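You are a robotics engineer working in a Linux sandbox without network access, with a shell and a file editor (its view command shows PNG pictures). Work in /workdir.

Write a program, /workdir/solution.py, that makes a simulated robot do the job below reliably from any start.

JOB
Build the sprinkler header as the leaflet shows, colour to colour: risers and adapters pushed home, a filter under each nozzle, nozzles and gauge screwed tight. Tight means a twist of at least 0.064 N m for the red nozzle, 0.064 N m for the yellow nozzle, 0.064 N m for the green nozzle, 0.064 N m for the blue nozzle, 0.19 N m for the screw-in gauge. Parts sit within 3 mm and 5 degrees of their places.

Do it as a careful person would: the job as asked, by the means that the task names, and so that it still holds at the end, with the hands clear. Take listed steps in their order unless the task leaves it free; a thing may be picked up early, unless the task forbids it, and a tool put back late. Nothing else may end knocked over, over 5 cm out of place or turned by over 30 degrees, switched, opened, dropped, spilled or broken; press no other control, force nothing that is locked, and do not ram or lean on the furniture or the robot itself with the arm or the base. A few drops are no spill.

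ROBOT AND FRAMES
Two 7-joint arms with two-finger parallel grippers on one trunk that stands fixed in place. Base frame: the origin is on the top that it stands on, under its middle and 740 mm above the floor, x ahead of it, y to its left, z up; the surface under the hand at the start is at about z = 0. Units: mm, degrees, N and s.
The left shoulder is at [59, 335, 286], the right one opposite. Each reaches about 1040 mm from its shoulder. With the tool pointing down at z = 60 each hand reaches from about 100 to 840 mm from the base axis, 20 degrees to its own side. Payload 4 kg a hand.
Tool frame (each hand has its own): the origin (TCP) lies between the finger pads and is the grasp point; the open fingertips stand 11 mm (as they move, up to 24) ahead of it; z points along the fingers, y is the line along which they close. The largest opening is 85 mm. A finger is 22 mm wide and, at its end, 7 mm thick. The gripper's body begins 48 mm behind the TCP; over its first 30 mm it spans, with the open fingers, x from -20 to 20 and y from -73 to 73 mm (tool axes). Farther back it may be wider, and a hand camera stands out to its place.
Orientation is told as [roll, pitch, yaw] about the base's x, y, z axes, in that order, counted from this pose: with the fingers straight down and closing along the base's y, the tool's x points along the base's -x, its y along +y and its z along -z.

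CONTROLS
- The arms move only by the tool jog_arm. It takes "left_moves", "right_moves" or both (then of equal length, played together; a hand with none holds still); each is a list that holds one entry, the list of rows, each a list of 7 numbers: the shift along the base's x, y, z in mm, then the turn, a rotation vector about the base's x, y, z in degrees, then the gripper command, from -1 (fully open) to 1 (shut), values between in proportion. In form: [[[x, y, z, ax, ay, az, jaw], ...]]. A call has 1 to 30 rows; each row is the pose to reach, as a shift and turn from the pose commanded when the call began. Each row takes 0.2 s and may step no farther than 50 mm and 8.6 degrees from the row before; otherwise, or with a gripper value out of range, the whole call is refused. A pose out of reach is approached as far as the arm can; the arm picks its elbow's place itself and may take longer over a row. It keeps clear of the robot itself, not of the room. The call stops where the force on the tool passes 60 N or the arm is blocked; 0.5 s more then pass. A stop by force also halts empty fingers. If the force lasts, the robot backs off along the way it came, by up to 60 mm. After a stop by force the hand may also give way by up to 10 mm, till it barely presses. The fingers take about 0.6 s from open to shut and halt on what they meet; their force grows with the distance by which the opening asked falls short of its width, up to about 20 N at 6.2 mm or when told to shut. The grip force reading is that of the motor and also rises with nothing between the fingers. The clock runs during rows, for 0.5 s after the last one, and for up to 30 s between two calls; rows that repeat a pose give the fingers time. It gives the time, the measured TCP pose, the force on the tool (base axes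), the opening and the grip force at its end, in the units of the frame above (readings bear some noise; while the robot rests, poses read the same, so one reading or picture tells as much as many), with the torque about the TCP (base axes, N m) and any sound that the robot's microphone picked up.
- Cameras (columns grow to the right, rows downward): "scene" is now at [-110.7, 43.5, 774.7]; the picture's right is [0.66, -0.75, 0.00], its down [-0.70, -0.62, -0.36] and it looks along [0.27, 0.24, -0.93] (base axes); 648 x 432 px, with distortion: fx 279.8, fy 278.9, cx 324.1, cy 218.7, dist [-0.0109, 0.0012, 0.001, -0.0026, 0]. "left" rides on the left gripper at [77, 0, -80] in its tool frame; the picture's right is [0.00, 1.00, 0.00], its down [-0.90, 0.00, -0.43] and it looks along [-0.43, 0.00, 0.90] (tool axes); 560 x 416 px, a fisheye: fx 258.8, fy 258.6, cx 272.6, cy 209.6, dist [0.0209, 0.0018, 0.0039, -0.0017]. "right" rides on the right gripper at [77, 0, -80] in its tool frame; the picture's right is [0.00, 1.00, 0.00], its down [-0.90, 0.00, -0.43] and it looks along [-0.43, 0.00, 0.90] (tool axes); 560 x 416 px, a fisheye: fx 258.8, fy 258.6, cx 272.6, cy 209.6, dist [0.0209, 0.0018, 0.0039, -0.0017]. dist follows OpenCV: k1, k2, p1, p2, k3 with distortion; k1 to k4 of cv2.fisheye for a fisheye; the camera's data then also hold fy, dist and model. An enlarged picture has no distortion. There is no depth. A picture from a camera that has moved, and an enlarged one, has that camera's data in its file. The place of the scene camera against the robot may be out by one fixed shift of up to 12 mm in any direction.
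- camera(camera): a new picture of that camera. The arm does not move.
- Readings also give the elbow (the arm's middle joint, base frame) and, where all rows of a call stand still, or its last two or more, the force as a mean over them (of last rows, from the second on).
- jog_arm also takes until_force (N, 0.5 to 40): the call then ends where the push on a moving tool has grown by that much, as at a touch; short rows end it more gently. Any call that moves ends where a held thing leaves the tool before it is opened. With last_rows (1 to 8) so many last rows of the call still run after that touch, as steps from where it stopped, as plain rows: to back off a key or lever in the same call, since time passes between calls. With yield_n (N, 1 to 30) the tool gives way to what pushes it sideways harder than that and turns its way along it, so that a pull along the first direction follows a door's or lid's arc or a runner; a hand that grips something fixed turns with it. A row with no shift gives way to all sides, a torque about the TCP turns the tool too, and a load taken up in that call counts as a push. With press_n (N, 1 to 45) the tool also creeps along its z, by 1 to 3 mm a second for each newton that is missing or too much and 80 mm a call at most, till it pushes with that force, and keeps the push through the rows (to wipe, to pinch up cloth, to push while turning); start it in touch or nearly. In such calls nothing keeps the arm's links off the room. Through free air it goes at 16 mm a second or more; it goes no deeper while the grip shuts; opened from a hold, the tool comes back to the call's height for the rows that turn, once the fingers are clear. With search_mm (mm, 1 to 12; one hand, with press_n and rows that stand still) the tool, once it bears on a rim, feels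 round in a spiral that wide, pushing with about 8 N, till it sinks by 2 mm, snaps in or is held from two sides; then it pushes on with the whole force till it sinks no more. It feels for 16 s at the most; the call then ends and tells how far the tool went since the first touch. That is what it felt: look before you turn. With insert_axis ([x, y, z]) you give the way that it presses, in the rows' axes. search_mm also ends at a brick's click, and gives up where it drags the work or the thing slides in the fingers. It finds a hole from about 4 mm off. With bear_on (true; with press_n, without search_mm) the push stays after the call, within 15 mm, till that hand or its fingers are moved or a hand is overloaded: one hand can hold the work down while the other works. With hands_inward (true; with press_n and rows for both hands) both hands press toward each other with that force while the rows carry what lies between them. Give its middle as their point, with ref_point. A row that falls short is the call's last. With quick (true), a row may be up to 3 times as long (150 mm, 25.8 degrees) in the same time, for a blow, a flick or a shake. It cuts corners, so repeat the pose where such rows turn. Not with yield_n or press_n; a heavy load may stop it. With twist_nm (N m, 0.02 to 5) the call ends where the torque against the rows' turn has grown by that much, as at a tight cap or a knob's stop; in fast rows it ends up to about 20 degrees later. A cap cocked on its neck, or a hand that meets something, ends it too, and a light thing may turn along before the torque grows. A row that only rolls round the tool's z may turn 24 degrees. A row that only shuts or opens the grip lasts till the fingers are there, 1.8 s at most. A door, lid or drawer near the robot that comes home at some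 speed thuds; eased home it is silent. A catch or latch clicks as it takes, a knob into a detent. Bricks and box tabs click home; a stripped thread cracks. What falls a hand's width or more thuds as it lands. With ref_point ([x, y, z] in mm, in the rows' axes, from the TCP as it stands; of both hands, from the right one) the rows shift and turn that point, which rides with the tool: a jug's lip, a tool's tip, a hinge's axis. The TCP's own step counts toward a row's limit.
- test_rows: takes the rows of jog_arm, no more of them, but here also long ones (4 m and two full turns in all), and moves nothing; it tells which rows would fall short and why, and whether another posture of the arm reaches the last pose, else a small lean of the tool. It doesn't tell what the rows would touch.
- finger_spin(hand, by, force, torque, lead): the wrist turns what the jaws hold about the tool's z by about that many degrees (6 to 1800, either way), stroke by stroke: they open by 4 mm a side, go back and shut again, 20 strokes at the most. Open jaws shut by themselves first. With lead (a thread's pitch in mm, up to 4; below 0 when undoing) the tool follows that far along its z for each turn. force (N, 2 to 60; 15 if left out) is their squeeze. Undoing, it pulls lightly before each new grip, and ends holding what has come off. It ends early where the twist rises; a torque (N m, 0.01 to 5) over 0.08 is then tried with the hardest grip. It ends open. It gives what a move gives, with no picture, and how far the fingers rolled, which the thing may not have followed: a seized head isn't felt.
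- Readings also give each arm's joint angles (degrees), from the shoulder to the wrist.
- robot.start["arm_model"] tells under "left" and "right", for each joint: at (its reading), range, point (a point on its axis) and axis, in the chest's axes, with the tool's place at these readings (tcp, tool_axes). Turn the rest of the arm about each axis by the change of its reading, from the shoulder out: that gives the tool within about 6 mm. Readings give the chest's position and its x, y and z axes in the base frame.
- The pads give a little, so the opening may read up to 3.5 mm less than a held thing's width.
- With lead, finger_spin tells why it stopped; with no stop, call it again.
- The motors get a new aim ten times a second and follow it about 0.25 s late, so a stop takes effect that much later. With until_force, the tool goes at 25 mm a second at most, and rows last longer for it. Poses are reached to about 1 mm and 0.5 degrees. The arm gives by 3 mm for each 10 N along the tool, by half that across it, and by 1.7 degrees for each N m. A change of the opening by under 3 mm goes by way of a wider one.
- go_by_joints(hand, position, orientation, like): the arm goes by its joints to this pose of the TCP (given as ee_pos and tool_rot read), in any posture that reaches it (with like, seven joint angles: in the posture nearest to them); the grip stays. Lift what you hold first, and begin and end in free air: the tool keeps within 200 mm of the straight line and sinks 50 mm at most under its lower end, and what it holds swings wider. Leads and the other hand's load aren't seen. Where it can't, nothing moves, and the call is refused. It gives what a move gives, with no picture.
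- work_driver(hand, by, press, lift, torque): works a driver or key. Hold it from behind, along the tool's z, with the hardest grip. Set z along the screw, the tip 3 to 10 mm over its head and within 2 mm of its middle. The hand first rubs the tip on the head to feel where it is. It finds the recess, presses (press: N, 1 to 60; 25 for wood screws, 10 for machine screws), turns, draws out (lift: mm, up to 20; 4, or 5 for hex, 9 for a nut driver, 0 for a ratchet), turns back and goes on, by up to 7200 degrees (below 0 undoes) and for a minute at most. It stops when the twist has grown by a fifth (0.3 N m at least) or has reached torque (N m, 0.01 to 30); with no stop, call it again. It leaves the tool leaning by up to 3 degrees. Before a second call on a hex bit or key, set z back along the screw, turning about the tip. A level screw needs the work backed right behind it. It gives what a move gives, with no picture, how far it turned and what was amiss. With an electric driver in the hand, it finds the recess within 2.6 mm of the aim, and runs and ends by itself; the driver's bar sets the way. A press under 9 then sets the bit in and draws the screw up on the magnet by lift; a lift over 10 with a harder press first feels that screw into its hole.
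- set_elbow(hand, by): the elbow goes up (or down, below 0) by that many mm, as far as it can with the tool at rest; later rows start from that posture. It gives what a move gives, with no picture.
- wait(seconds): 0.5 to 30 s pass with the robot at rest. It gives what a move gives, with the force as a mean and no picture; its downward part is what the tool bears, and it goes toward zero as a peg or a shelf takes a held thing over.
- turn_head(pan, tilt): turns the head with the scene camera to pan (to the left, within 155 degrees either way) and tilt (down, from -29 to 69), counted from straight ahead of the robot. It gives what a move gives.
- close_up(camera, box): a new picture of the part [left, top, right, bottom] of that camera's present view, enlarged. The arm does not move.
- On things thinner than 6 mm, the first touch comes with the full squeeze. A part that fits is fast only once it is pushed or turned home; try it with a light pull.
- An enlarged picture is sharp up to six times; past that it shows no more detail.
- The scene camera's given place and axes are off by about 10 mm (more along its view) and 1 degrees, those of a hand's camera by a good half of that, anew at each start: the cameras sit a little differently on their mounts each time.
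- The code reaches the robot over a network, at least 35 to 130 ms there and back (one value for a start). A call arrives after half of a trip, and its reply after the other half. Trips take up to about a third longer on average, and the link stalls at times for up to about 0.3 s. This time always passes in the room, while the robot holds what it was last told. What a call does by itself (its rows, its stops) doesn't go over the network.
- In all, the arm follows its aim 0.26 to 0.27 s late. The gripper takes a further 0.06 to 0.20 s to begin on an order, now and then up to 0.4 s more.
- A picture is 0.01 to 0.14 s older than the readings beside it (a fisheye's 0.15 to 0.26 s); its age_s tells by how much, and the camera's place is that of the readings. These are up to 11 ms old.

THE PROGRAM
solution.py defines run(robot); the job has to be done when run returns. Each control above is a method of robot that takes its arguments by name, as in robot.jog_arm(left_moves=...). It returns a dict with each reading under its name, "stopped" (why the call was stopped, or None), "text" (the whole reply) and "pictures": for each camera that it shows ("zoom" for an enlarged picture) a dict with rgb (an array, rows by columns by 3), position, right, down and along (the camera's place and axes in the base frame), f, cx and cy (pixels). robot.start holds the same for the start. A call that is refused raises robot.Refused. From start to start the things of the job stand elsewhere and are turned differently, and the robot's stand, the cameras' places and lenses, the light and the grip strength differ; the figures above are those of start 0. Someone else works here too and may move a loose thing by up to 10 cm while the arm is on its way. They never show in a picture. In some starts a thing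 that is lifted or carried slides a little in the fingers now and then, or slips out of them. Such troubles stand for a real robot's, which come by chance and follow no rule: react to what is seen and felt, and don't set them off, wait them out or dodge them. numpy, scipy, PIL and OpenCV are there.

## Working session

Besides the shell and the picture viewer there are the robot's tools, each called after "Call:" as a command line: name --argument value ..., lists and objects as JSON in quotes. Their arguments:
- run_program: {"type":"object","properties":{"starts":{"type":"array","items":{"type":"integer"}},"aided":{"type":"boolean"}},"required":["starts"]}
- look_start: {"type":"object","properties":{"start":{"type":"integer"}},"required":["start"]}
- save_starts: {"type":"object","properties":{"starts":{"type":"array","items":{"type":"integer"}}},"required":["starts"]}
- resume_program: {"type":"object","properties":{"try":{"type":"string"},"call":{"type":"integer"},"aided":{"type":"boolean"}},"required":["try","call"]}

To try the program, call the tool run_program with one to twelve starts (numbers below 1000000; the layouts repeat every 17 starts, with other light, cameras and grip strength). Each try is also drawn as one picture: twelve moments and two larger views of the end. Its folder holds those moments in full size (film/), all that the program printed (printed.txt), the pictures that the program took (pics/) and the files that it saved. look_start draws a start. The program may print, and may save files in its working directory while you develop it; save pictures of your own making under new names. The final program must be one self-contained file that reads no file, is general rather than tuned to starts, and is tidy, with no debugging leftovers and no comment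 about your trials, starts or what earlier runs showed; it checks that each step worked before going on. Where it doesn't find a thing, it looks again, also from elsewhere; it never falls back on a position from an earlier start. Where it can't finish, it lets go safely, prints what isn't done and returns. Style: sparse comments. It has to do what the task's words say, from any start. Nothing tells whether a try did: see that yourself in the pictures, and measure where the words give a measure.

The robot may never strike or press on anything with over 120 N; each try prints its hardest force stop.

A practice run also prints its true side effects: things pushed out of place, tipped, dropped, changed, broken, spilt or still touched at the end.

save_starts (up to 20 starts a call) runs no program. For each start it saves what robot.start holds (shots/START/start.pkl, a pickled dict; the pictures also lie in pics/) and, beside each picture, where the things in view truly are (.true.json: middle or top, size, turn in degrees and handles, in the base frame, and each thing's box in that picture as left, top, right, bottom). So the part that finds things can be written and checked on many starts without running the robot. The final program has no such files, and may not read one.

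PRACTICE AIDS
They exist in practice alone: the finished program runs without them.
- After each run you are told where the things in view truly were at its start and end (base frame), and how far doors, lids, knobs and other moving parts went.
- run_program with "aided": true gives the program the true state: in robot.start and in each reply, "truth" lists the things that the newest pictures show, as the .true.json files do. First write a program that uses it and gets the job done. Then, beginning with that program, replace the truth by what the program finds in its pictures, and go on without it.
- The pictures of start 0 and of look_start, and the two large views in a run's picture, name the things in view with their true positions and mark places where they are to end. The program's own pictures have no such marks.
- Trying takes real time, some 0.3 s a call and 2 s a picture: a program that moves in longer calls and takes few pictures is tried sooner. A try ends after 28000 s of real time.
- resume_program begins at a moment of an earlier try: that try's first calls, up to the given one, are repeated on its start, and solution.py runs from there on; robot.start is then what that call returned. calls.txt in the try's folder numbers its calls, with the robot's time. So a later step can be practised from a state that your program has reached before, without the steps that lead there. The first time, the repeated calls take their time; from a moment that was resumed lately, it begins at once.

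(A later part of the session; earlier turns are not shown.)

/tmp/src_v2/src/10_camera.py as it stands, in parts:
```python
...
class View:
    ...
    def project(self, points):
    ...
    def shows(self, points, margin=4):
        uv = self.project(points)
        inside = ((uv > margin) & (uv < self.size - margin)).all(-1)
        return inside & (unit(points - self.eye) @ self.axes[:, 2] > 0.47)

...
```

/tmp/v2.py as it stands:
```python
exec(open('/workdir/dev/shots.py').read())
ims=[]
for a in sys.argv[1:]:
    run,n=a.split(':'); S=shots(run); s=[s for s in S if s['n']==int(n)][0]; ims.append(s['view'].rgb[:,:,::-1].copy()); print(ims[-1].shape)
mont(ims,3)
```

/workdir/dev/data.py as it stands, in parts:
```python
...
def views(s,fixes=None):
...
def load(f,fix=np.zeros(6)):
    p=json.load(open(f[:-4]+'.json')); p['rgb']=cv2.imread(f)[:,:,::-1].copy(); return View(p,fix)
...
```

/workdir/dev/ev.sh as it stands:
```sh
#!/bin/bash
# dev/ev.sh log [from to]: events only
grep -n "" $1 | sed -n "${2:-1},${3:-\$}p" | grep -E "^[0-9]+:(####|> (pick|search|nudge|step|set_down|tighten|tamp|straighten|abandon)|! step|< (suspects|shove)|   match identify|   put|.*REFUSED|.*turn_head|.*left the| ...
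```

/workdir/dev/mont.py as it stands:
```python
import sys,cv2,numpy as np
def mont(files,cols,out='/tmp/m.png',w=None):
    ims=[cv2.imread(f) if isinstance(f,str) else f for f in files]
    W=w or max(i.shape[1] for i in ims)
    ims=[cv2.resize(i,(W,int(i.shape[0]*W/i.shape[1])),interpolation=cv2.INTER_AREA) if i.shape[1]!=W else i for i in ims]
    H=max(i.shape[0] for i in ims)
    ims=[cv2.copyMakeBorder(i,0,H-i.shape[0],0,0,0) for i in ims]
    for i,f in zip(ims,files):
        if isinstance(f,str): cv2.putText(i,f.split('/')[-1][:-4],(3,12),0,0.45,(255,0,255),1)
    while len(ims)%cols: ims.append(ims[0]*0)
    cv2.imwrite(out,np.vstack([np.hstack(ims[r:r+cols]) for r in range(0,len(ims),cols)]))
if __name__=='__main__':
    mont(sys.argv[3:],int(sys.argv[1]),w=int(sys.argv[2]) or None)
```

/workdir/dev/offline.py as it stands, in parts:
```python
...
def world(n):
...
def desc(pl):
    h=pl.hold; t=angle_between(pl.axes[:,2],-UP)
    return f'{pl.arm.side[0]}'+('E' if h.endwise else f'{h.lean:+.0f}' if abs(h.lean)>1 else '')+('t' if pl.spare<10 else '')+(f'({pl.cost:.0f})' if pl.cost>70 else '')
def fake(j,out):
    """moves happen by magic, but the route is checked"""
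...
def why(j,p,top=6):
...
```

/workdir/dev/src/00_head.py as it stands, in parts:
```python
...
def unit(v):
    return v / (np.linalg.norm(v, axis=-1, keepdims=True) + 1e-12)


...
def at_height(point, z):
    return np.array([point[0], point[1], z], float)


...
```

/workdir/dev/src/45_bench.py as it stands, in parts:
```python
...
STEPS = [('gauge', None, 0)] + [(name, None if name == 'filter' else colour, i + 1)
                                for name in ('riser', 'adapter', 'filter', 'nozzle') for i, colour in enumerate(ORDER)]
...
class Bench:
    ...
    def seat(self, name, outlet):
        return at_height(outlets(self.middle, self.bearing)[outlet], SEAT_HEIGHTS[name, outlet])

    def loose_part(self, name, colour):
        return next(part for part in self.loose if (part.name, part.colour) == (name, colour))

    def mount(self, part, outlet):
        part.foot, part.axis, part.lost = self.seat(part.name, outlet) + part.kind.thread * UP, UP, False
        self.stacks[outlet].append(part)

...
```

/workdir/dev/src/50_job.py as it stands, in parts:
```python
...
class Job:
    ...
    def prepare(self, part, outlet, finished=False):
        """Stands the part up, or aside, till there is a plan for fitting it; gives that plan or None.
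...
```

View /workdir/runs/023_start16/film.png

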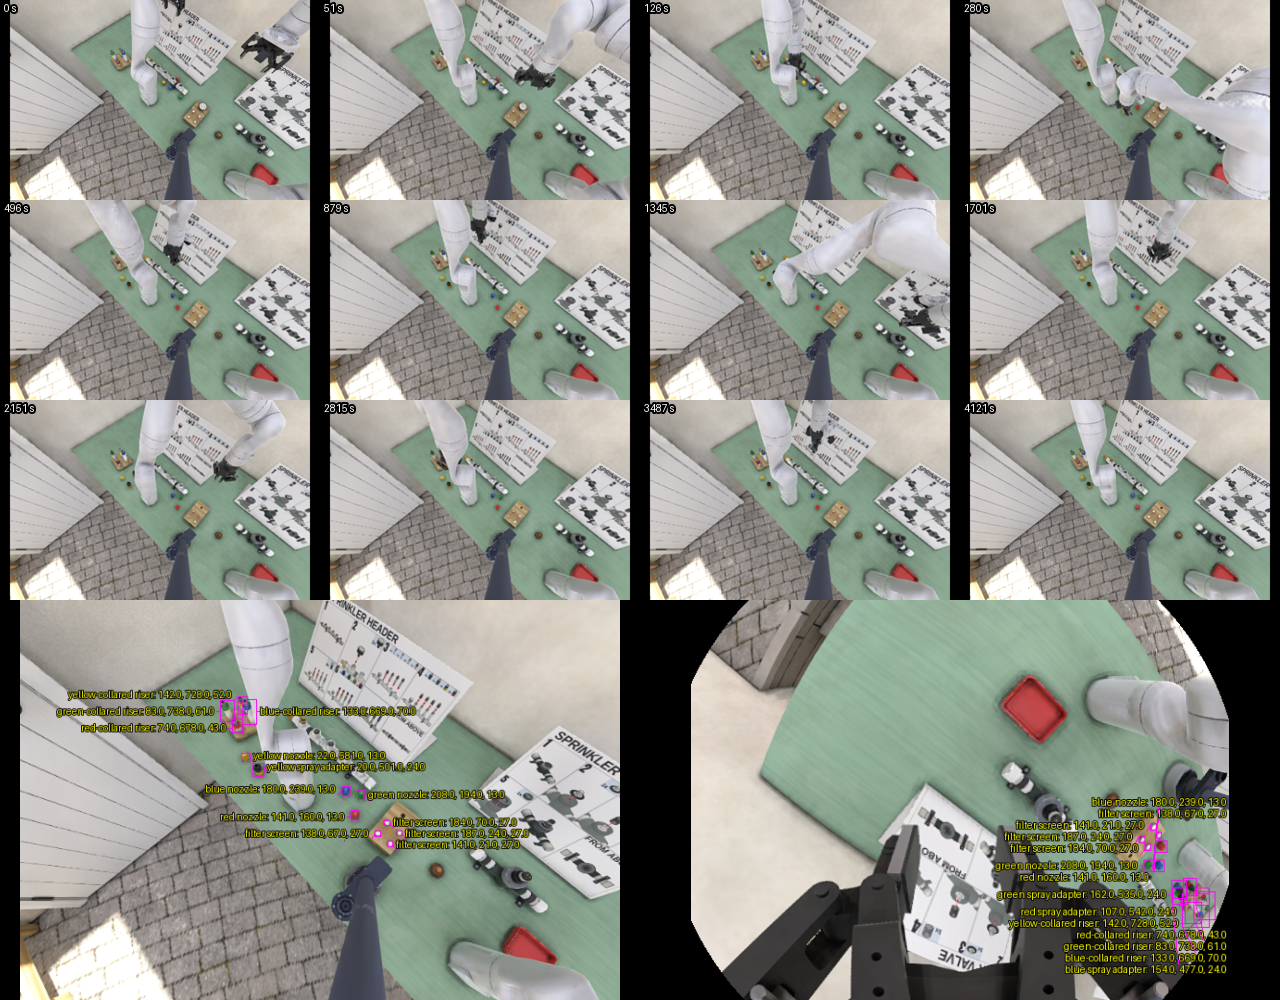

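```bash
cd /workdir; for s in 0 4 5 2; do echo == $s; awk '/#### DROP gauge/{f=1} /> step riser red/{f=0} f' runs/023_start$s/log.txt | grep -E -B1 "match (identify|refine)|DROP" | grep -v "^--" | cut -c1-140 | paste - - | head -24; done; cat dev/shots.py
```

```text
== 0
#### DROP gauge [291.8 259.  123.3]	  165 close_up left 
   match identify M([276.4 285.7   5.6] ax[-0.79, 0.33, 0.52] e0.33 p0.71 r0.13 s0.47)	  166 close_up left 
   match identify M([109.5 516.    5.6] ax[0.43, -0.74, 0.52] e0.28 p0.37 r0.11 s0.21)	  167 close_up left 
   match identify M([209.7 240.6  21.6] ax[-0.92, -0.39, 0.0] e0.19 p0.55 r0.00 s0.21)	  170 close_up left 
   match identify M([195.3 244.6   5.6] ax[-0.61, -0.61, 0.52] e0.15 p0.67 r0.05 s0.20)	  171 close_up left 
   match identify M([195.2 244.4   5.6] ax[-0.61, -0.61, 0.52] e0.17 p0.66 r0.04 s0.22)	  172 close_up left 
   match identify M([276.4 282.6   5.6] ax[-0.74, 0.43, 0.52] e0.31 p0.57 r0.00 s0.35)	  175 close_up left 
   match identify M([206.6 330.9  21.6] ax[-0.9, -0.44, 0.0] e0.45 p0.57 r0.00 s0.52)	  176 close_up left 
   match identify M([206.6 330.9  21.6] ax[-0.9, -0.44, 0.0] e0.45 p0.57 r0.00 s0.52)	  177 close_up left 
   match identify M([192.7 328.6  21.6] ax[0.99, 0.12, 0.0] e0.21 p0.52 r0.00 s0.22)	  180 close_up left 
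   match identify M([276.4 285.5   5.6] ax[-0.77, 0.38, 0.52] e0.37 p0.68 r0.00 s0.50)	  181 close_up left 
   match identify M([334.2 473.1   0. ] ax[0.0, 0.0, 1.0] e0.23 p0.63 r0.04 s0.28)	  182 close_up left 
   match identify M([247.1 534.8  21.6] ax[-0.79, -0.62, 0.0] e0.27 p0.58 r0.00 s0.31)	  185 close_up left 
   match identify M([273.1 284.1   5.6] ax[-0.77, 0.38, 0.52] e0.22 p0.79 r0.49 s0.56)	  186 close_up left 
   match identify M([210.8 510.7  21.6] ax[-0.83, -0.56, 0.0] e0.28 p0.81 r0.00 s0.46)	  187 close_up left 
   match identify M([ 96.9 390.2  21.6] ax[0.5, 0.87, 0.0] e0.47 p0.39 r0.00 s0.36)	  190 close_up left 
   match identify M([ 98.4 382.8   5.6] ax[0.28, -0.81, 0.52] e0.24 p0.60 r0.24 s0.29)	  191 close_up left 
   match identify M([ 67.8 316.9   5.6] ax[0.71, -0.48, 0.52] e0.33 p0.71 r0.11 s0.47)	  192 close_up left 
   match identify M([247.  -45.4  51.6] ax[0.99, -0.12, 0.0] e0.18 p0.44 r0.03 s0.16)	  195 close_up left 
   match identify M([274.8 280.8   5.6] ax[-0.77, 0.38, 0.52] e0.45 p0.75 r0.00 s0.67)	  201 close_up right [[[255.0, 294.0, 17.0], 78.0, 53]]
   match refine M([276.4 288.6   5.6] ax[-0.81, 0.27, 0.52] e0.56 p0.78 r0.55 s0.87)	  228 close_up right [[[151.0, 107.0, 20.0], 86.0, 0]]
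   match refine M([150.2 107.6   0. ] ax[0.0, 0.0, 1.0] e0.44 p0.84 r0.36 s0.75)	   match identify M([150.3 107.6   0. ] ax[0.0, 0.0, 1.0] e0.49 p0.84 r0.34 s0.83)
== 4
#### DROP gauge [245.4  26.2  92.7]	  203 close_up left 
   match identify M([224.1  21.   30. ] ax[0.0, 0.0, 1.0] e0.57 p0.88 r0.06 s1.01)	  207 close_up left [[[237.0, 25.0, 48.0], -61.0, 46]]
   match refine M([219.5  22.7  30. ] ax[0.0, 0.0, 1.0] e0.35 p0.76 r0.31 s0.54)	   match identify M([225.  23.  18.] ax[0.0, 0.0, 1.0] e0.53 p0.88 r0.23 s0.94)
  248 close_up left 	   match identify M([187.8 454.1  44. ] ax[0.0, 0.0, -1.0] e0.46 p0.81 r0.00 s0.74)
  252 close_up left [[[187.0, 451.0, 20.0], 22.0, 180]]	   match refine M([187.  456.6  44. ] ax[0.0, 0.0, -1.0] e0.37 p0.78 r0.00 s0.57)
  276 close_up left [[[106.0, 729.0, 22.0], 120.0, 90]]	   match identify M([126.3 740.5  21.6] ax[-0.87, -0.5, 0.0] e0.56 p0.93 r0.57 s1.05)
  280 close_up left 	   match refine M([125.8 740.1  21.6] ax[-0.87, -0.5, 0.0] e0.75 p0.99 r0.79 s1.53)
  303 close_up left 	   match refine M([128.1 748.6   0. ] ax[0.0, 0.0, 1.0] e0.54 p0.95 r0.43 s1.02)
== 5
#### DROP gauge [386.4  35.   79.3]	  192 close_up left 
   match identify M([384.4  39.8  30. ] ax[0.0, 0.0, 1.0] e0.75 p0.95 r0.80 s1.47)	  196 close_up left 
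   match refine M([390.9  43.4  18. ] ax[0.0, 0.0, 1.0] e0.43 p0.83 r0.47 s0.74)	   match identify M([384.9  40.   30. ] ax[0.0, 0.0, 1.0] e0.75 p0.96 r0.78 s1.47)
== 2
#### DROP gauge [249.3 119.8  95.5]	  124 close_up right 
   match identify M([338.1 121.   44. ] ax[0.0, 0.0, -1.0] e0.62 p0.82 r0.00 s1.01)	  130 close_up left 
   match refine M([337.1 116.4  44. ] ax[0.0, 0.0, -1.0] e0.40 p0.72 r0.00 s0.58)	  154 close_up left 
   match identify M([  41.2 -116.1   21.6] ax[-1.0, 0.0, 0.0] e0.52 p0.91 r0.00 s0.95)	  160 close_up left 
   match refine M([  40.9 -116.5   21.6] ax[-1.0, 0.0, 0.0] e0.59 p0.84 r0.00 s1.00)	  183 close_up left 
   match identify M([ 169.  -161.4   21.6] ax[-0.5, 0.87, 0.0] e0.56 p0.89 r0.00 s1.00)	
exec(open('/workdir/dev/data.py').read())
def shots(run):
    S=pickle.load(open(f'/workdir/runs/{run}/shots.pkl','rb')); fs=sorted(glob.glob(f'/workdir/runs/{run}/pics/*zoom*.png'))
    assert len(fs)==len(S),(len(fs),len(S))
    for s,f in zip(S,fs):
        w=type('W',(),{'mount':s['mount']})(); s['file']=f
        s['view']=View({**s['pic'],'rgb':cv2.imread(f)[:,:,::-1].copy()},s['fix'],w)
        T=s['truth'] or []; T=T['things'] if isinstance(T,dict) else T; s['truth']=T
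    return S
```

```bash
cd /workdir; cat dev/data.py; OMP_NUM_THREADS=1 python3 /tmp/v2.py 023_start0:165 023_start0:172 023_start0:180 023_start0:185 023_start0:195 023_start0:201 023_start4:203 023_start4:207 023_start2:130
```

```text
import pickle,sys,glob; sys.path.insert(0,'/workdir'); sys.path.insert(0,'/workdir/dev')
import os
_ns={}; exec(''.join(open(f).read() for f in sorted(glob.glob('/workdir/dev/src/*.py'))),globals())
np.set_printoptions(precision=2,suppress=True,linewidth=200)
from mont import mont
M=pickle.load(open('/workdir/dev/manifolds.pkl','rb')); LAY=pickle.load(open('/workdir/dev/layouts.pkl','rb'))
SETS={14:'016',16:'016',0:'017',2:'017',3:'017',4:'017',7:'017',10:'017',15:'017'}
def views(s,fixes=None):
    k,log=pickle.load(open(f'/workdir/runs/{SETS[s]}_start{s}/data.pkl','rb')); out={}
    for tag,side,p,A,pic in log:
        if p is None: out[side,tag]=View(pic); continue
        if tag[-1]=='z':
            w=out[side,tag[:-1]]; v=View(pic,w.fix,w)
        else: v=View({**pic,'position':p+A@[77,0,-80]},fixes[s,side][0] if fixes else np.zeros(6))
        out[side,tag]=v
    return out
import json
def load(f,fix=np.zeros(6)):
    p=json.load(open(f[:-4]+'.json')); p['rgb']=cv2.imread(f)[:,:,::-1].copy(); return View(p,fix)
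def draw(im,v,sh,foot,axis=UP,col=(255,0,255),k=1):
    fr=frame_along(axis); P=np.vstack([sh.contours((v.eye-foot)@fr)[0]]+[circle_points(*c)[0] for c in sh.circles])
    for q in ((v.project(foot+P@fr.T)+.5)*k-.5).round().astype(int):
        if 0<=q[0]<im.shape[1] and 0<=q[1]<im.shape[0]: cv2.circle(im,tuple(q.tolist()),1 if im.shape[0]>500 else 0,col,-1)
(560, 560, 3)
(560, 560, 3)
(560, 560, 3)
(560, 560, 3)
(560, 560, 3)
(560, 560, 3)
(560, 560, 3)
(560, 560, 3)
(560, 560, 3)
```

View /tmp/m.png

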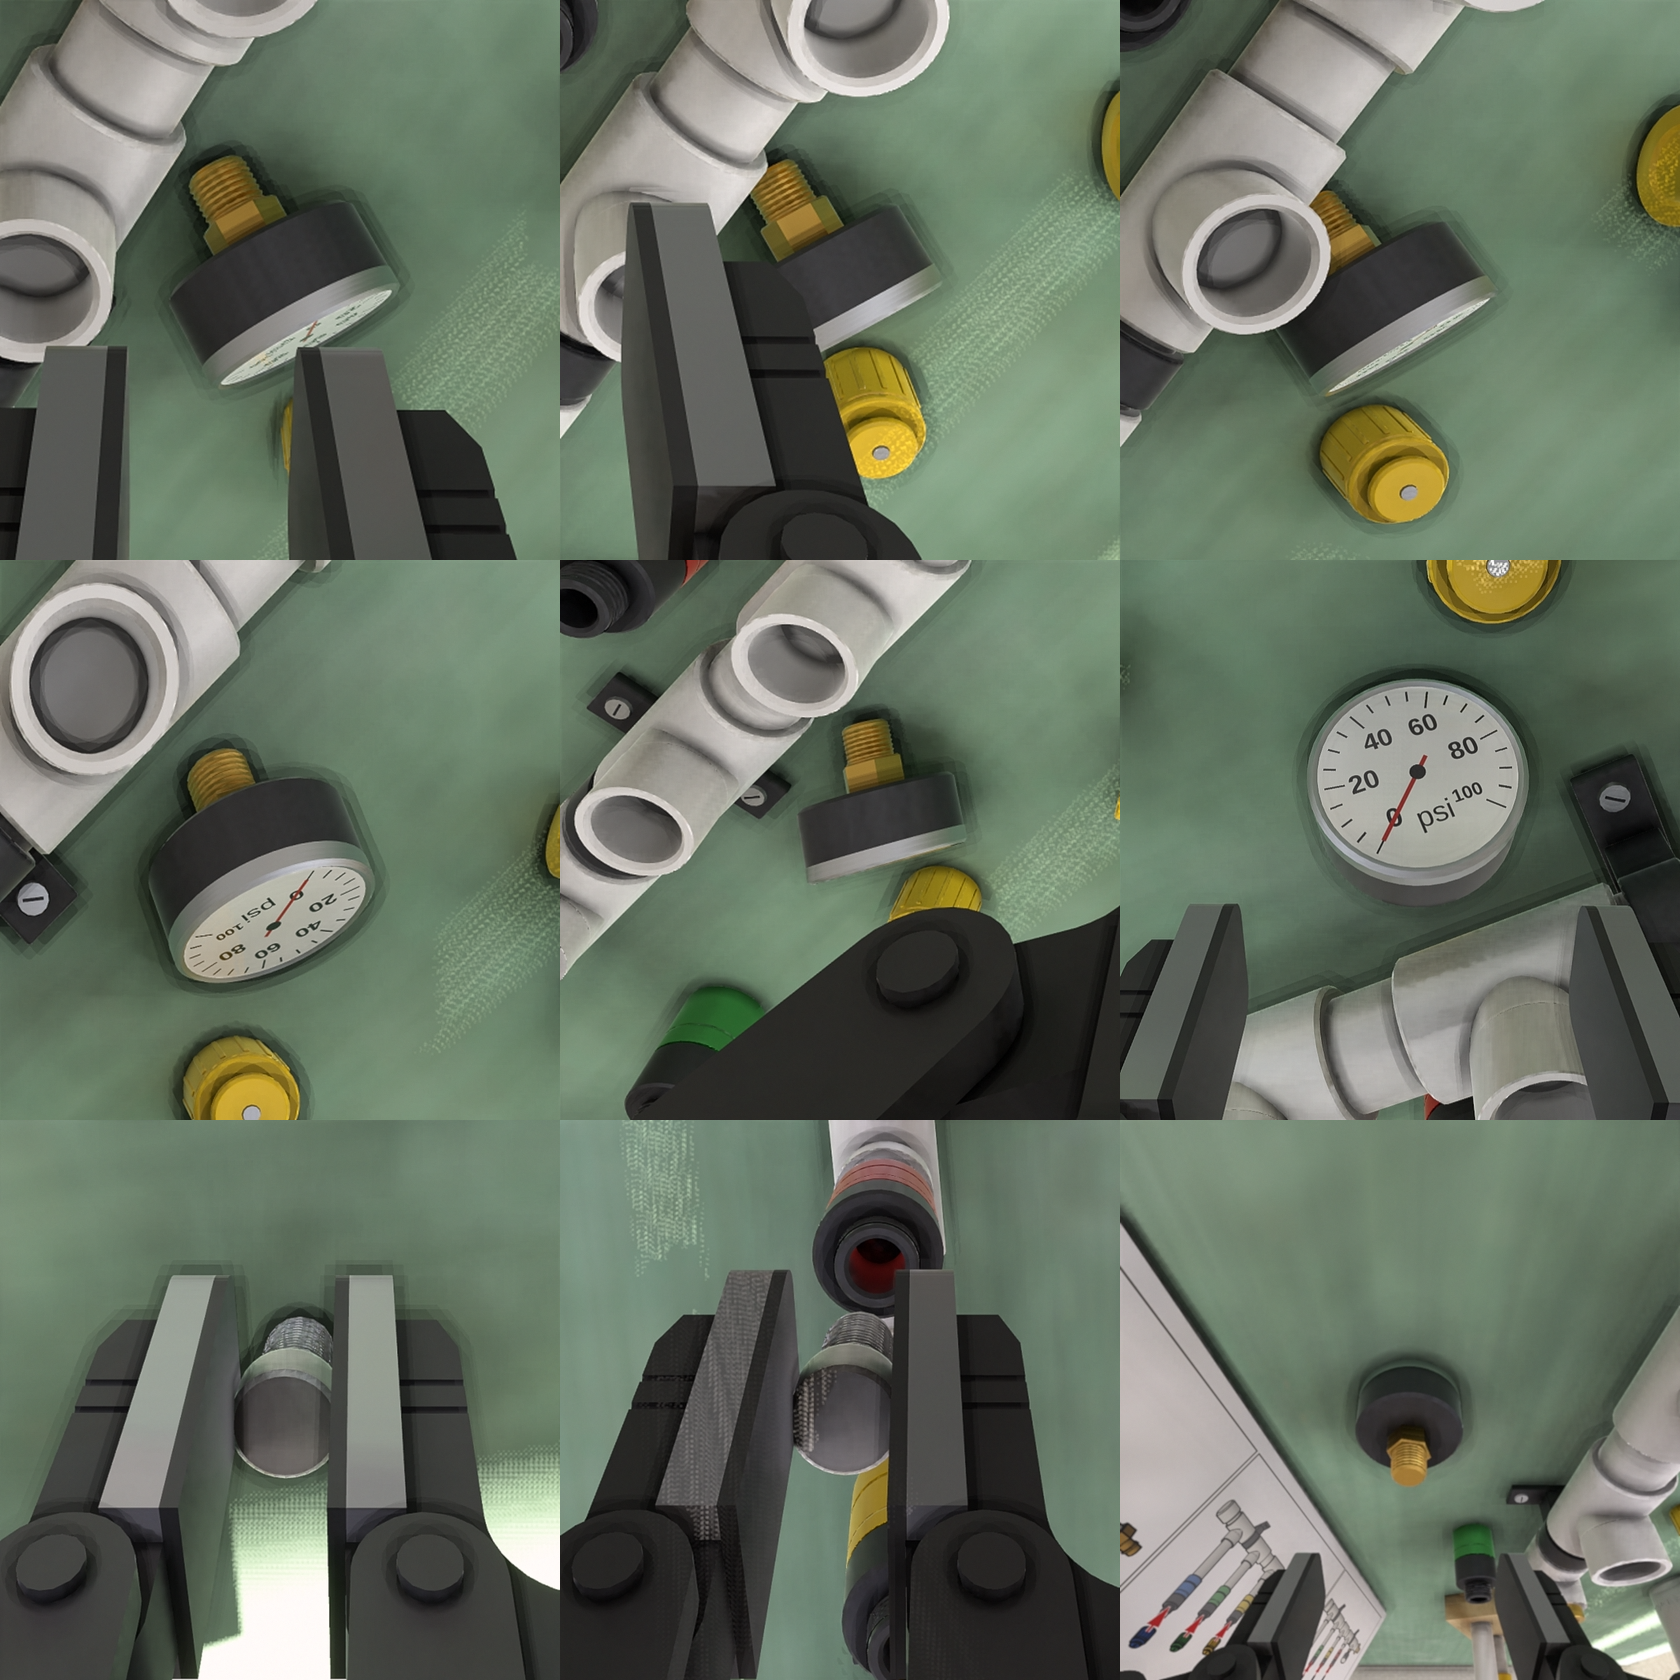

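```bash
cd /workdir; for f in runs/02[123]_start*/log.txt; do n=$(grep -c -E "^! (check_hold|pick|lower|measure_hold|fit).*slipped|left the tool" $f); p=$(grep -c "^> pick" $f); echo "$f picks $p slipmsgs $n"; grep -n -E "left the tool|^! check_hold.*slipped" $f | cut -c1-230 | sed -E 's/ +/ /g' | head -4; done
```

```text
runs/021_start2/log.txt picks 5 slipmsgs 4
281: 192 t483 l go_b -> [259.6 24.4 253.3] [ -0. -20. -130.] F [0.4 0.5 0.1] gap 0.0 q [ 38 11 -2 109 -22 62 -79] stopped (left hand): the held thing left the tool; the commanded pose is now the measured one ['heard: thud
282:! hover: the left arm did not arrive (stopped (left hand): the held thing left the tool; the commanded pose is now the measured one)
283:! fit: the left arm did not arrive (stopped (left hand): the held thing left the tool; the commanded pose is now the measured one)
284:! step: the left arm did not arrive (stopped (left hand): the held thing left the tool; the commanded pose is now the measured one)
runs/021_start3/log.txt picks 28 slipmsgs 0
runs/021_start5/log.txt picks 0 slipmsgs 0
runs/021_start8/log.txt picks 1 slipmsgs 0
runs/022_start0/log.txt picks 18 slipmsgs 1
912:! check_hold: the red nozzle has slipped out
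runs/022_start1/log.txt picks 17 slipmsgs 0
runs/022_start10/log.txt picks 2 slipmsgs 0
runs/022_start11/log.txt picks 18 slipmsgs 0
runs/022_start12/log.txt picks 14 slipmsgs 4
645: 431 t1524 l go_b -> [261.9 222. 229.8] [ 0. 0. -150.] F [-0.7 0. 0.3] gap 0.2 q [ 22 -5 -5 127 0 58 -57] stopped (left hand): the held thing left the tool; the commanded pose is now the measured one ['heard: 
646:! hover: the left arm did not arrive (stopped (left hand): the held thing left the tool; the commanded pose is now the measured one)
647:! fit: the left arm did not arrive (stopped (left hand): the held thing left the tool; the commanded pose is now the measured one)
648:! step: the left arm did not arrive (stopped (left hand): the held thing left the tool; the commanded pose is now the measured one)
runs/022_start13/log.txt picks 6 slipmsgs 4
336: 228 t877 l go_b -> [254. -56.3 225.3] [ 0. 0. 165.] F [ 0.1 0.2 -0.1] gap 0.0 q [ 62 21 -1 96 0 63 -48] stopped (left hand): the held thing left the tool; the commanded pose is now the measured one ['stopped (le
337:! hover: the left arm did not arrive (stopped (left hand): the held thing left the tool; the commanded pose is now the measured one)
338:! fit: the left arm did not arrive (stopped (left hand): the held thing left the tool; the commanded pose is now the measured one)
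339:! step: the left arm did not arrive (stopped (left hand): the held thing left the tool; the commanded pose is now the measured one)
runs/022_start14/log.txt picks 19 slipmsgs 0
runs/022_start16/log.txt picks 20 slipmsgs 4
246: 172 t499 r go_b -> [181.7 248.9 98. ] [ 0. 0. -153.] F [ 0.5 -0.2 0.6] gap 0.0 q [ 78 49 0 70 0 60 -52] stopped (right hand): the held thing left the tool; the commanded pose is now the measured one ['stopped
247:! hover: the right arm did not arrive (stopped (right hand): the held thing left the tool; the commanded pose is now the measured one)
248:! set_down: the right arm did not arrive (stopped (right hand): the held thing left the tool; the commanded pose is now the measured one)
249:! stand_aside: the right arm did not arrive (stopped (right hand): the held thing left the tool; the commanded pose is now the measured one)
runs/022_start2/log.txt picks 16 slipmsgs 4
786: 527 t1140 r jog_ [ 0. 0. 120. 0. 0. 0. 1.] -> [180.9 181.9 177.8] [ 0. 0. 20.] F [ 0. 0.2 -0.4] gap 0.3 q stopped in row 5 (right hand): the held thing left the tool; the commanded pose is now the measured on
787:! hover: the right arm stopped on its way (stopped in row 5 (right hand): the held thing left the tool; the commanded pose is now the measured one)
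788:! fit: the right arm stopped on its way (stopped in row 5 (right hand): the held thing left the tool; the commanded pose is now the measured one)
789:! step: the right arm stopped on its way (stopped in row 5 (right hand): the held thing left the tool; the commanded pose is now the measured one)
runs/022_start5/log.txt picks 1 slipmsgs 0
runs/022_start8/log.txt picks 16 slipmsgs 0
runs/022_start9/log.txt picks 21 slipmsgs 0
runs/023_start0/log.txt picks 25 slipmsgs 5
497: 315 t1118 r go_b -> [139.5 85.5 112.1] [ 0. -12. -152.] F [ 1.2 -0.4 -0.7] gap 0.0 q [ 74 35 1 99 -10 56 -38] stopped (right hand): the held thing left the tool; the commanded pose is now the measured one ['stoppe
498:! hover: the right arm did not arrive (stopped (right hand): the held thing left the tool; the commanded pose is now the measured one)
499:! set_down: the right arm did not arrive (stopped (right hand): the held thing left the tool; the commanded pose is now the measured one)
500:! prepare: the right arm did not arrive (stopped (right hand): the held thing left the tool; the commanded pose is now the measured one)
runs/023_start13/log.txt picks 20 slipmsgs 0
runs/023_start14/log.txt picks 2 slipmsgs 0
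runs/023_start16/log.txt picks 7 slipmsgs 0
runs/023_start2/log.txt picks 7 slipmsgs 0
runs/023_start4/log.txt picks 28 slipmsgs 0
runs/023_start5/log.txt picks 12 slipmsgs 2
531:! check_hold: the green riser has slipped out
runs/023_start8/log.txt picks 29 slipmsgs 0
```

```bash
cd /workdir; cat dev/offline.py dev/lytest.py dev/plantest.py dev/edit.py; W=170 dev/ev.sh runs/023_start13/log.txt 643 733 | head -24;  W=170 dev/ev.sh runs/023_start13/log.txt 1097 1206 | head -24
```

```text
exec(open('/workdir/dev/data.py').read())
import time
class Mock:
    def __init__(s,n): s.start=pickle.load(open(f'/workdir/shots/{n}/start.pkl','rb'))
    def camera(s,camera): return s.start
def world(n):
    j=Job.__new__(Job); j.reserve=2.; j.dice=np.random.default_rng(0); j.rig=Rig(Mock(n)); b=j.bench=Bench(np.array([250. if M[n][0]<272 else 300.,round((M[n][1]-80)/50)*50+80,0.]),90.); b.depths[:]=110
    fs=[np.array(x[1]) for x in LAY[n] if x[0]=='fs']; k=0
    for p in b.loose:
        if p.name=='gauge':
            c=np.mean(fs,0); a=[x[2] for x in LAY[n] if x[0]=='fs'][0]; f=c+76.6*heading(a+90)
        elif p.name=='filter': f=fs[k]; k+=1
        elif n==8 and p.name=='riser' and p.colour in('red','green'): f=[158,412] if p.colour=='red' else [168,471]
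        else: f=[np.array(x[1]) for x in LAY[n] if x[0]==p.colour[0]+p.name[0]][0]
        b.put(p,at_height(f,p.kind.racked),UP)
    for a in j.rig.arms:
        y=min(b.middle[1]+530,700) if a.side=='left' else min(b.middle[1]-450,-520)
        q=[a.solve(np.array([280,y,400.]),tool_axes(w)) for w in (180,)][0][0]; a.rest=q; a.parked=True
        j.rig.state[a.side+'_joint angles']=q
    return j
def desc(pl):
    h=pl.hold; t=angle_between(pl.axes[:,2],-UP)
    return f'{pl.arm.side[0]}'+('E' if h.endwise else f'{h.lean:+.0f}' if abs(h.lean)>1 else '')+('t' if pl.spare<10 else '')+(f'({pl.cost:.0f})' if pl.cost>70 else '')
def fake(j,out):
    """moves happen by magic, but the route is checked"""
    def pick(pl): out.append(desc(pl)); j._p=pl
    def set_down(arm,t):
        pl=j._p; p=pl.hold.part; p.foot,p.axis=t; out[-1]+='>'+('L' if p.tilt else 'S')+str((p.middle-j.bench.middle)[:2].round().astype(int))
    j.pick,j.set_down=pick,set_down
    def th(pan): j.rig.pan=pan; out.append(f'pan{pan:.0f}')
    j.rig.turn_head=th; j.go=lambda *a: None; j.search=lambda p: setattr(p,'lost',False); nudge=j.nudge
    def nd(p):
        for a in j.rig.arms:
            a.aim=(np.zeros(3),np.eye(3)); a.grip=a.move=a.trim=lambda *x,**k: None; a.press=lambda *x: True
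            def jog(rows,a=a,**k):
                d=rows[-1][:3]; along=(d@p.axis)*at_height(p.axis,0); p.foot=p.foot+along+(d-along)/2; out.append(f'N{a.side[0]}{d[:2].round()}')
            a.jog=jog
        return nudge(p)
    j.nudge=nd
def why(j,p,top=6):
    import collections
    b=j.bench; B=b.blocks(p); C=collections.Counter(); rows=[]
    for (cost,hold,spare),arm in itertools.product(grasps(p),j.rig.arms):
        P,A=hold.poses(p.foot,p.axis); S=Space(arm,B); q,m=arm.solve(P,A); m=np.minimum(m,arm.solve(P+70*UP,A)[1]); pts=hand_points(hold.width+spare)
        for i in range(0,len(P),1 if len(P)<20 else 2):
            if (P[i]+pts@A[i].T)[:,2].min()<2.1: C['floor']+=1; continue
            be=S.bench_room(P[i],A[i],pts,2,0)
            if be<-6: C['bench']+=1; continue
            if m[i]<-15: C['ik']+=1; continue
            ro=S.robot_room(q[i],P[i],A[i],pts)
            rows.append((min(be-1.5,m[i]-2,ro-10),arm.side[0],'E' if hold.endwise else round(hold.lean),round(hold.along),spare,'tilt',round(angle_between(A[i][:,2],-UP)),'bench',round(be,1),'ik',round(m[i]),'robot',round(ro),q[i].round().astype(int)))
    print(dict(C),len(rows),'ok',sum(r[0]>0 for r in rows))
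    for r in sorted(rows,key=lambda r:-r[0])[:top]: print('   ',*r[1:])

if os.environ.get('V'):
    _plan=Job.plan
    def plan(self,part,targets,*a,**k):
        t=time.time(); r=_plan(self,part,targets,*a,**k)
        if len(targets)>1: print('    plan',len(targets),r and desc(r),round(time.time()-t),flush=True)
        return r
    Job.plan=plan
def plot(j,p,path='/tmp/m.png'):
    im=np.full((700,1400,3),255,np.uint8); c=p.middle
    def P(x): return (int(700-(x[1]-c[1])*2),int(350-(x[0]-c[0])*2))
    B=j.bench.blocks(p)
    for a,b,r,t in zip(*B.outlines,B.tops): cv2.line(im,P(a),P(b),(200,200,200) if t<55 else (120,120,120),int(r*4))
    for a,b,r,t in p.blocks(): cv2.line(im,P(a),P(b),(0,0,255),int(r*4))
    for a in j.rig.arms: cv2.circle(im,P(a.shoulder),92,(255,0,0),2)
    cv2.circle(im,P([0,0]),96,(255,0,0),2)
    return im
exec(open('/workdir/dev/offline.py').read())
rng=np.random.default_rng(int(sys.argv[1])); res={}
for it in range(int(sys.argv[2])):
    n=int(rng.integers(17)); n=2 if n==12 else n; j=world(n); b=j.bench; b.depths[:]=np.where(abs(b.strips)<260,130,200); k=int(rng.integers(17)); t=time.time()
    for name,col,o in STEPS[:k]:
        p=b.loose_part(name,col); b.loose.remove(p); b.mount(p,o)
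    name,col,o=STEPS[k]; p=b.loose_part(name,col); src=p.foot; seat=b.seat(name,o)
    tilt=rng.choice([x for x in p.kind.tilts if 0<x<180]) if rng.random()<.9 or name=='riser' else 180
    while 1:
        c=at_height(src+rng.random()*(seat-src),0)+[*rng.normal(0,50,2),0]; ax=turn([0,0,rng.uniform(0,360)])@turn([0,tilt,0])@UP
        p.axis=ax; p.foot=at_height(c-ax*p.shape.length/2,p.clearance(ax))
        pts=np.linspace(p.foot,p.top,8)*[1,1,0]
        if b.blocks(p).gap(pts,0,100)>p.shape.radius and min(np.hypot(*(pts-a.shoulder)[:,:2].T).min() for a in j.rig.arms)>46+p.shape.radius and np.hypot(*pts[:,:2].T).min()>48+p.shape.radius: break
    if len(sys.argv)>3 and str(it) not in sys.argv[3:]: continue
    head=f'{it} L{n} {p} {tilt} {(c-b.middle)[:2].round()} abs{c[:2].round()} b{round(bearing_of(ax))} room {b.blocks(p).gap(pts,0,100)-p.shape.radius:.0f}'
    if len(sys.argv)>3 and os.environ.get("WHY"): print(head); why(j,p); continue
    out=[]; fake(j,out); pl=j.prepare(p,o)
    print(head,' '.join(out),desc(pl) if pl else 'NONE','%.0fs'%(time.time()-t),flush=True)
exec(open('/workdir/dev/offline.py').read())
for n in (map(int,sys.argv[1:]) if sys.argv[1:] else range(17)):
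    j=world(n); b=j.bench; out=[]; t=time.time(); b.depths[:]=np.where(abs(b.strips)<260,130,200); fake(j,out)
    for p,(name,_,o) in zip(list(b.loose),STEPS):
        if not p.kind.racked:
            k=len(out); r=j.prepare(p,o,True)
            if len(out)>k or not r: out.insert(k,'['+p.colour[0]+name[0]); out.append(']' if r else 'NONE]')
    for name,col,o in STEPS:
        p=b.loose_part(name,col); pl=j.prepare(p,o); tag=(col or ' ')[0].strip()+name[0]
        out.append(f'{tag}:NONE{(p.foot-b.middle)[:2].round()}' if not pl else f'{tag}:{desc(pl)}')
        b.loose.remove(p); b.mount(p,o); p.foot=b.seat(name,o)
    print(n,' '.join(out),round(time.time()-t),flush=True)
def edit(name, *pairs):
    p='/workdir/dev/src/'+name; s=open(p).read()
    for a,b in pairs:
        assert s.count(a)==1,(name,s.count(a),a)
        s=s.replace(a,b)
    open(p,'w').write(s)
def between(name, a, b, new):
    p='/workdir/dev/src/'+name; s=open(p).read()
    assert s.count(a)==1,(name,s.count(a),a)
    i=s.index(a); j=s.index(b,i+len(a)) if b else len(s)
    open(p,'w').write(s[:i]+new+s[j:])
643:#### DROP red adapter [261.2 163.5 207.8]
644: 385 t770 r jog_ [-4.8 1.7 -1.7 0. 0. 0. -0.4] -> [247.3 164.1 250.3] [-0. 10. -170.] F [0. -0.3 -0.1] gap 58.1 q ['heard: thud, thud']
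647:! step: forced drop
650:> step adapter red 1 cpu288
667:> search red adapter cpu289
670:< suspects [[291.3 198.6 13.3]]
672: match identify M([291.7 185.4 13.3] ax[0.07, 1.0, 0.0] e0.36 p0.91 r0.53 s0.81)
673: put red adapter [291.7 185.4 13.3] [0.07, 1.0, 0.0] 
674:> nudge red adapter cpu305
675:< shove_needed [42 True]
676:< shove_needed [15 False]
677:< shove_needed [0 False]
678:< shove_needed [28 True]
680:! step: the red adapter cannot be reached
682:> step adapter red 1 cpu317
684:> search red adapter cpu317
687:< suspects [[292.8 198.2 13.3]]
689: match identify M([293. 186.2 13.3] ax[0.0, 1.0, 0.0] e0.50 p0.93 r0.00 s0.93)
690: put red adapter [293. 186.2 13.3] [0.0, 1.0, 0.0] 
691:> nudge red adapter cpu334
692:< shove_needed [42 True]
693:< shove_needed [15 False]
694:< shove_needed [0 False]
695:< shove_needed [28 True]
1097:#### DROP yellow nozzle [254.2 84.6 239.6]
1098: 641 t1378 r jog_ [4.5 1.6 0. 0. 0. 0. -0.3] -> [255.9 84.8 272. ] [0. -10. 5.] F [-0.9 0.1 0.3] gap 54.1 q ['heard: thud']
1101:! step: forced drop
1104:> step nozzle yellow 2 cpu534
1121:> search yellow nozzle cpu536
1125:< suspects []
1130:< suspects [[363.1 -240.3 12.1]]
1132: match identify M([357.2 -194.5 42.1] ax[1.0, -0.07, 0.0] e0.45 p0.30 r0.00 s0.27)
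1137:< suspects []
1140:< suspects []
1143:< suspects [[377.8 417.5 12.1]]
1145: match identify M([372.9 409.7 12.1] ax[0.62, 0.79, 0.0] e0.58 p0.90 r0.00 s1.05)
1146: put yellow nozzle [372.9 409.7 12.1] [0.62, 0.79, 0.0] 
1147:> nudge yellow nozzle cpu560
1148:< shove_needed [42 True]
1149:< shove_needed [0 False]
1150:< shove_needed [0 False]
1151:< shove_needed [15 True]
1153:! step: the yellow nozzle cannot be reached
1155:> step nozzle yellow 2 cpu565
1157:> search yellow nozzle cpu565
1160:< suspects [[378.8 417.6 12.1]]
1162: match identify M([371.7 410.1 12.1] ax[0.62, 0.79, 0.0] e0.64 p0.88 r0.00 s1.12)
1163: put yellow nozzle [371.7 410.1 12.1] [0.62, 0.79, 0.0] 
```

```bash
cd /workdir; cat > /tmp/c1.py <<'E'
exec(open('/workdir/dev/offline.py').read())
def case(n,k,foot,ax,depth):
    j=world(n); b=j.bench; b.depths[:]=np.where(abs(b.strips)<360,depth,200)
    for name,col,o in STEPS[:k]:
        p=b.loose_part(name,col); b.loose.remove(p); b.mount(p,o); p.foot=b.seat(name,o)
    name,col,o=STEPS[k]; p=b.loose_part(name,col); p.foot=np.array(foot,float); p.axis=unit(np.array(ax,float))
    print(n,p,b.middle,depth); why(j,p,4); out=[]; fake(j,out); t=time.time(); pl=j.prepare(p,o); print(out,pl and desc(pl),time.time()-t)
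for d in (100,130):
    case(13,5,[293,186.2,13.3],[0,1,0],d)
    case(13,14,[372,410,12.1],[.62,.79,0],d)
E
OMP_NUM_THREADS=1 timeout 500 python3 /tmp/c1.py; W=170 dev/ev.sh runs/023_start0/log.txt | grep -A8 -B6 "cannot be reached" | head -24
```

```text
13 red adapter [250. 130.   0.] 100
{'bench': 1480, 'floor': 2656} 0 ok 0
[] None 44.78532028198242
13 yellow nozzle [250. 130.   0.] 100
{'bench': 1232, 'floor': 2200} 0 ok 0
[] None 23.895498275756836
13 red adapter [250. 130.   0.] 130
{'bench': 1480, 'floor': 2656} 0 ok 0
[] None 40.884074211120605
13 yellow nozzle [250. 130.   0.] 130
{'bench': 1232, 'floor': 2200} 0 ok 0
[] None 11.343167781829834
966: put red adapter [329.3 413. 13.3] [0.07, -1.0, 0.0] 
967:> nudge red adapter cpu1137
968:< shove_needed [90 False]
969:< shove_needed [15 True]
970:< shove_needed [90 True]
971:< shove_needed [0 False]
973:! step: the red adapter cannot be reached
975:> step adapter red 1 cpu1182
977:> search red adapter cpu1182
980:< suspects [[329.9 406.1 13.3]]
982: match identify M([327.5 414.1 13.3] ax[0.07, -1.0, 0.0] e0.60 p0.93 r0.00 s1.12)
983: put red adapter [327.5 414.1 13.3] [0.07, -1.0, 0.0] 
984:> nudge red adapter cpu1209
985:< shove_needed [90 True]
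986:< shove_needed [15 True]
987:< shove_needed [70 True]
988:< shove_needed [0 False]
990:! step: the red adapter cannot be reached
992:> step adapter red 1 cpu1249
994:> search red adapter cpu1249
997:< suspects [[329.1 403.9 13.3]]
999: match identify M([327.5 413.6 13.3] ax[0.07, -1.0, 0.0] e0.57 p0.90 r0.00 s1.03)
1000: put red adapter [327.5 413.6 13.3] [0.07, -1.0, 0.0] 
1001:> nudge red adapter cpu1276
```

View /workdir/runs/023_start13/film.png

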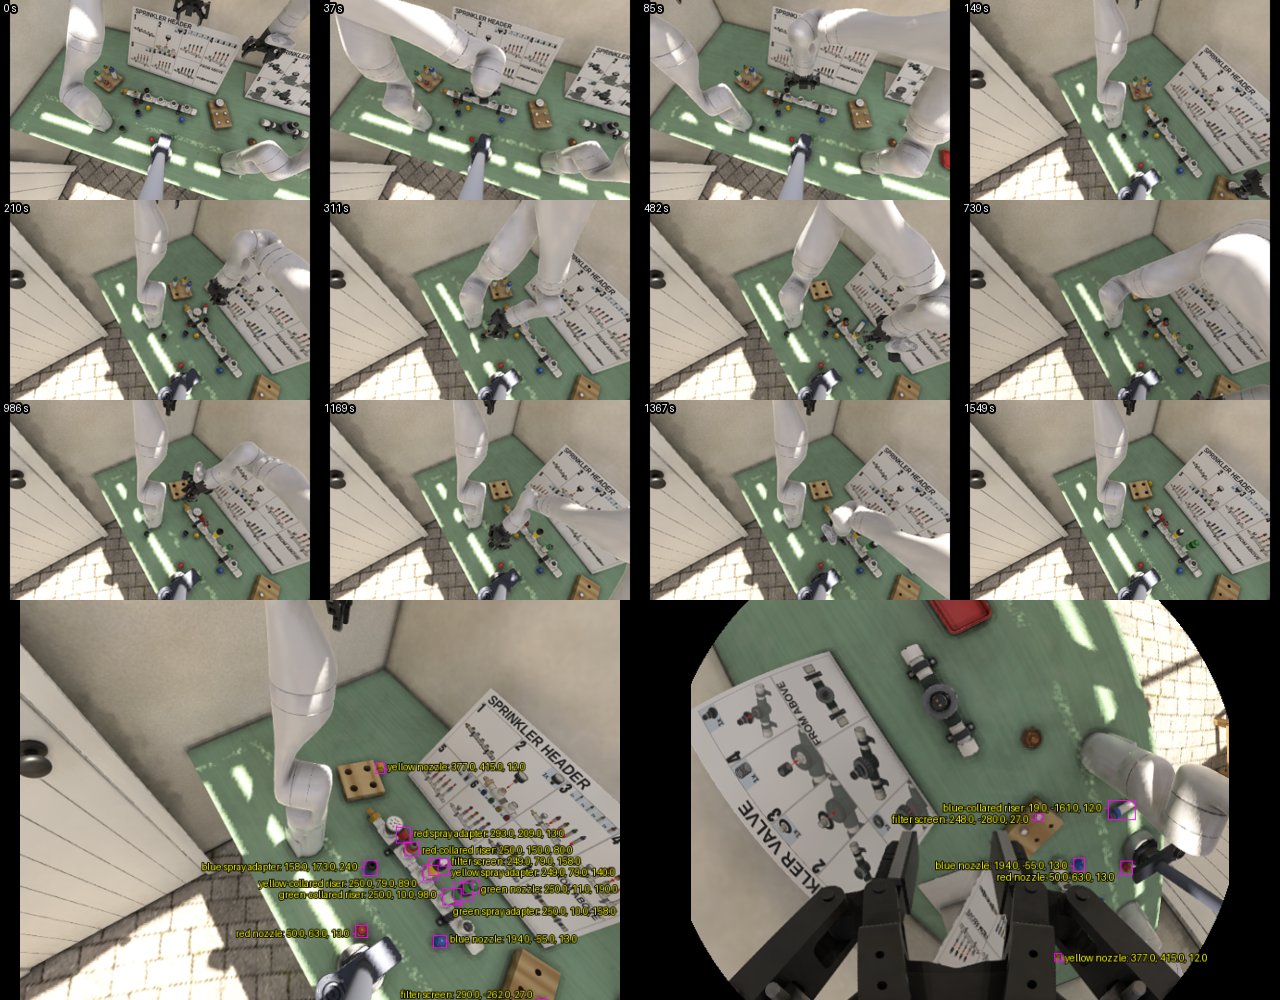

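```bash
cd /workdir; cat > /tmp/rk.py <<'E'
exec(open('/workdir/dev/data.py').read())
F=pickle.load(open('/workdir/dev/fixes.pkl','rb')); ims=[]
for s in (0,3,7):
    V=views(s,F)
    for kind in ('r','fs'):
        H=np.array([x[1][:2] for x in LAY[s] if (x[0]=='fs' if kind=='fs' else x[0][1]=='r')],float); c=H.mean(0)
        d=H[1:]-H[0]; u=unit(d[np.argmin(np.linalg.norm(d,axis=1))]); v=np.array([-u[1],u[0]])
        g=np.arange(-130,130,.5); X,Y=np.meshgrid(g,g); P=np.dstack([c[0]+X*u[0]+Y*v[0],c[1]+X*u[1]+Y*v[1],30+0*X])
        vs=[w for k,w in V.items() if w.fisheye]
        w=min(vs,key=lambda w: np.linalg.norm(w.eye[:2]-c)+0.2*w.eye[2]+1e3*(not w.shows(at_height(c,30),60)))
        im=cv2.remap(w.rgb,w.project(P).astype(np.float32),None,cv2.INTER_CUBIC)[:,:,::-1].copy()
        for t in range(-120,121,20): cv2.line(im,(260+2*t,255),(260+2*t,265),(255,0,255)); cv2.line(im,(255,260+2*t),(265,260+2*t),(255,0,255))
        ims.append(im); print(s,kind,np.linalg.norm(d,axis=1).round(1),(w.eye[:2]-c)@u,(w.eye[:2]-c)@v,w.eye[2])
mont(ims,3)
E
OMP_NUM_THREADS=1 python3 /tmp/rk.py
```

```text
0 r [84.6 60.5 59.7] 15.986791024342827 32.956901844308895 341.511342024623
0 fs [45.4 45.4 64.2] 44.12363984812304 -75.20855507453061 352.52972346011353
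3 r [84.7 59.9 59.9] -17.279313493206526 -75.74511791489601 335.253983970903
3 fs [46.1 46.1 65.2] -40.854949597697654 69.35798997535422 355.4805154958299
7 r [84.8 60.4 59.4] -128.70071878782596 -26.980072271725867 336.74721348058205
7 fs [45.5 45.5 64.4] 54.68554544140816 38.2327545311736 349.92303987198306
```

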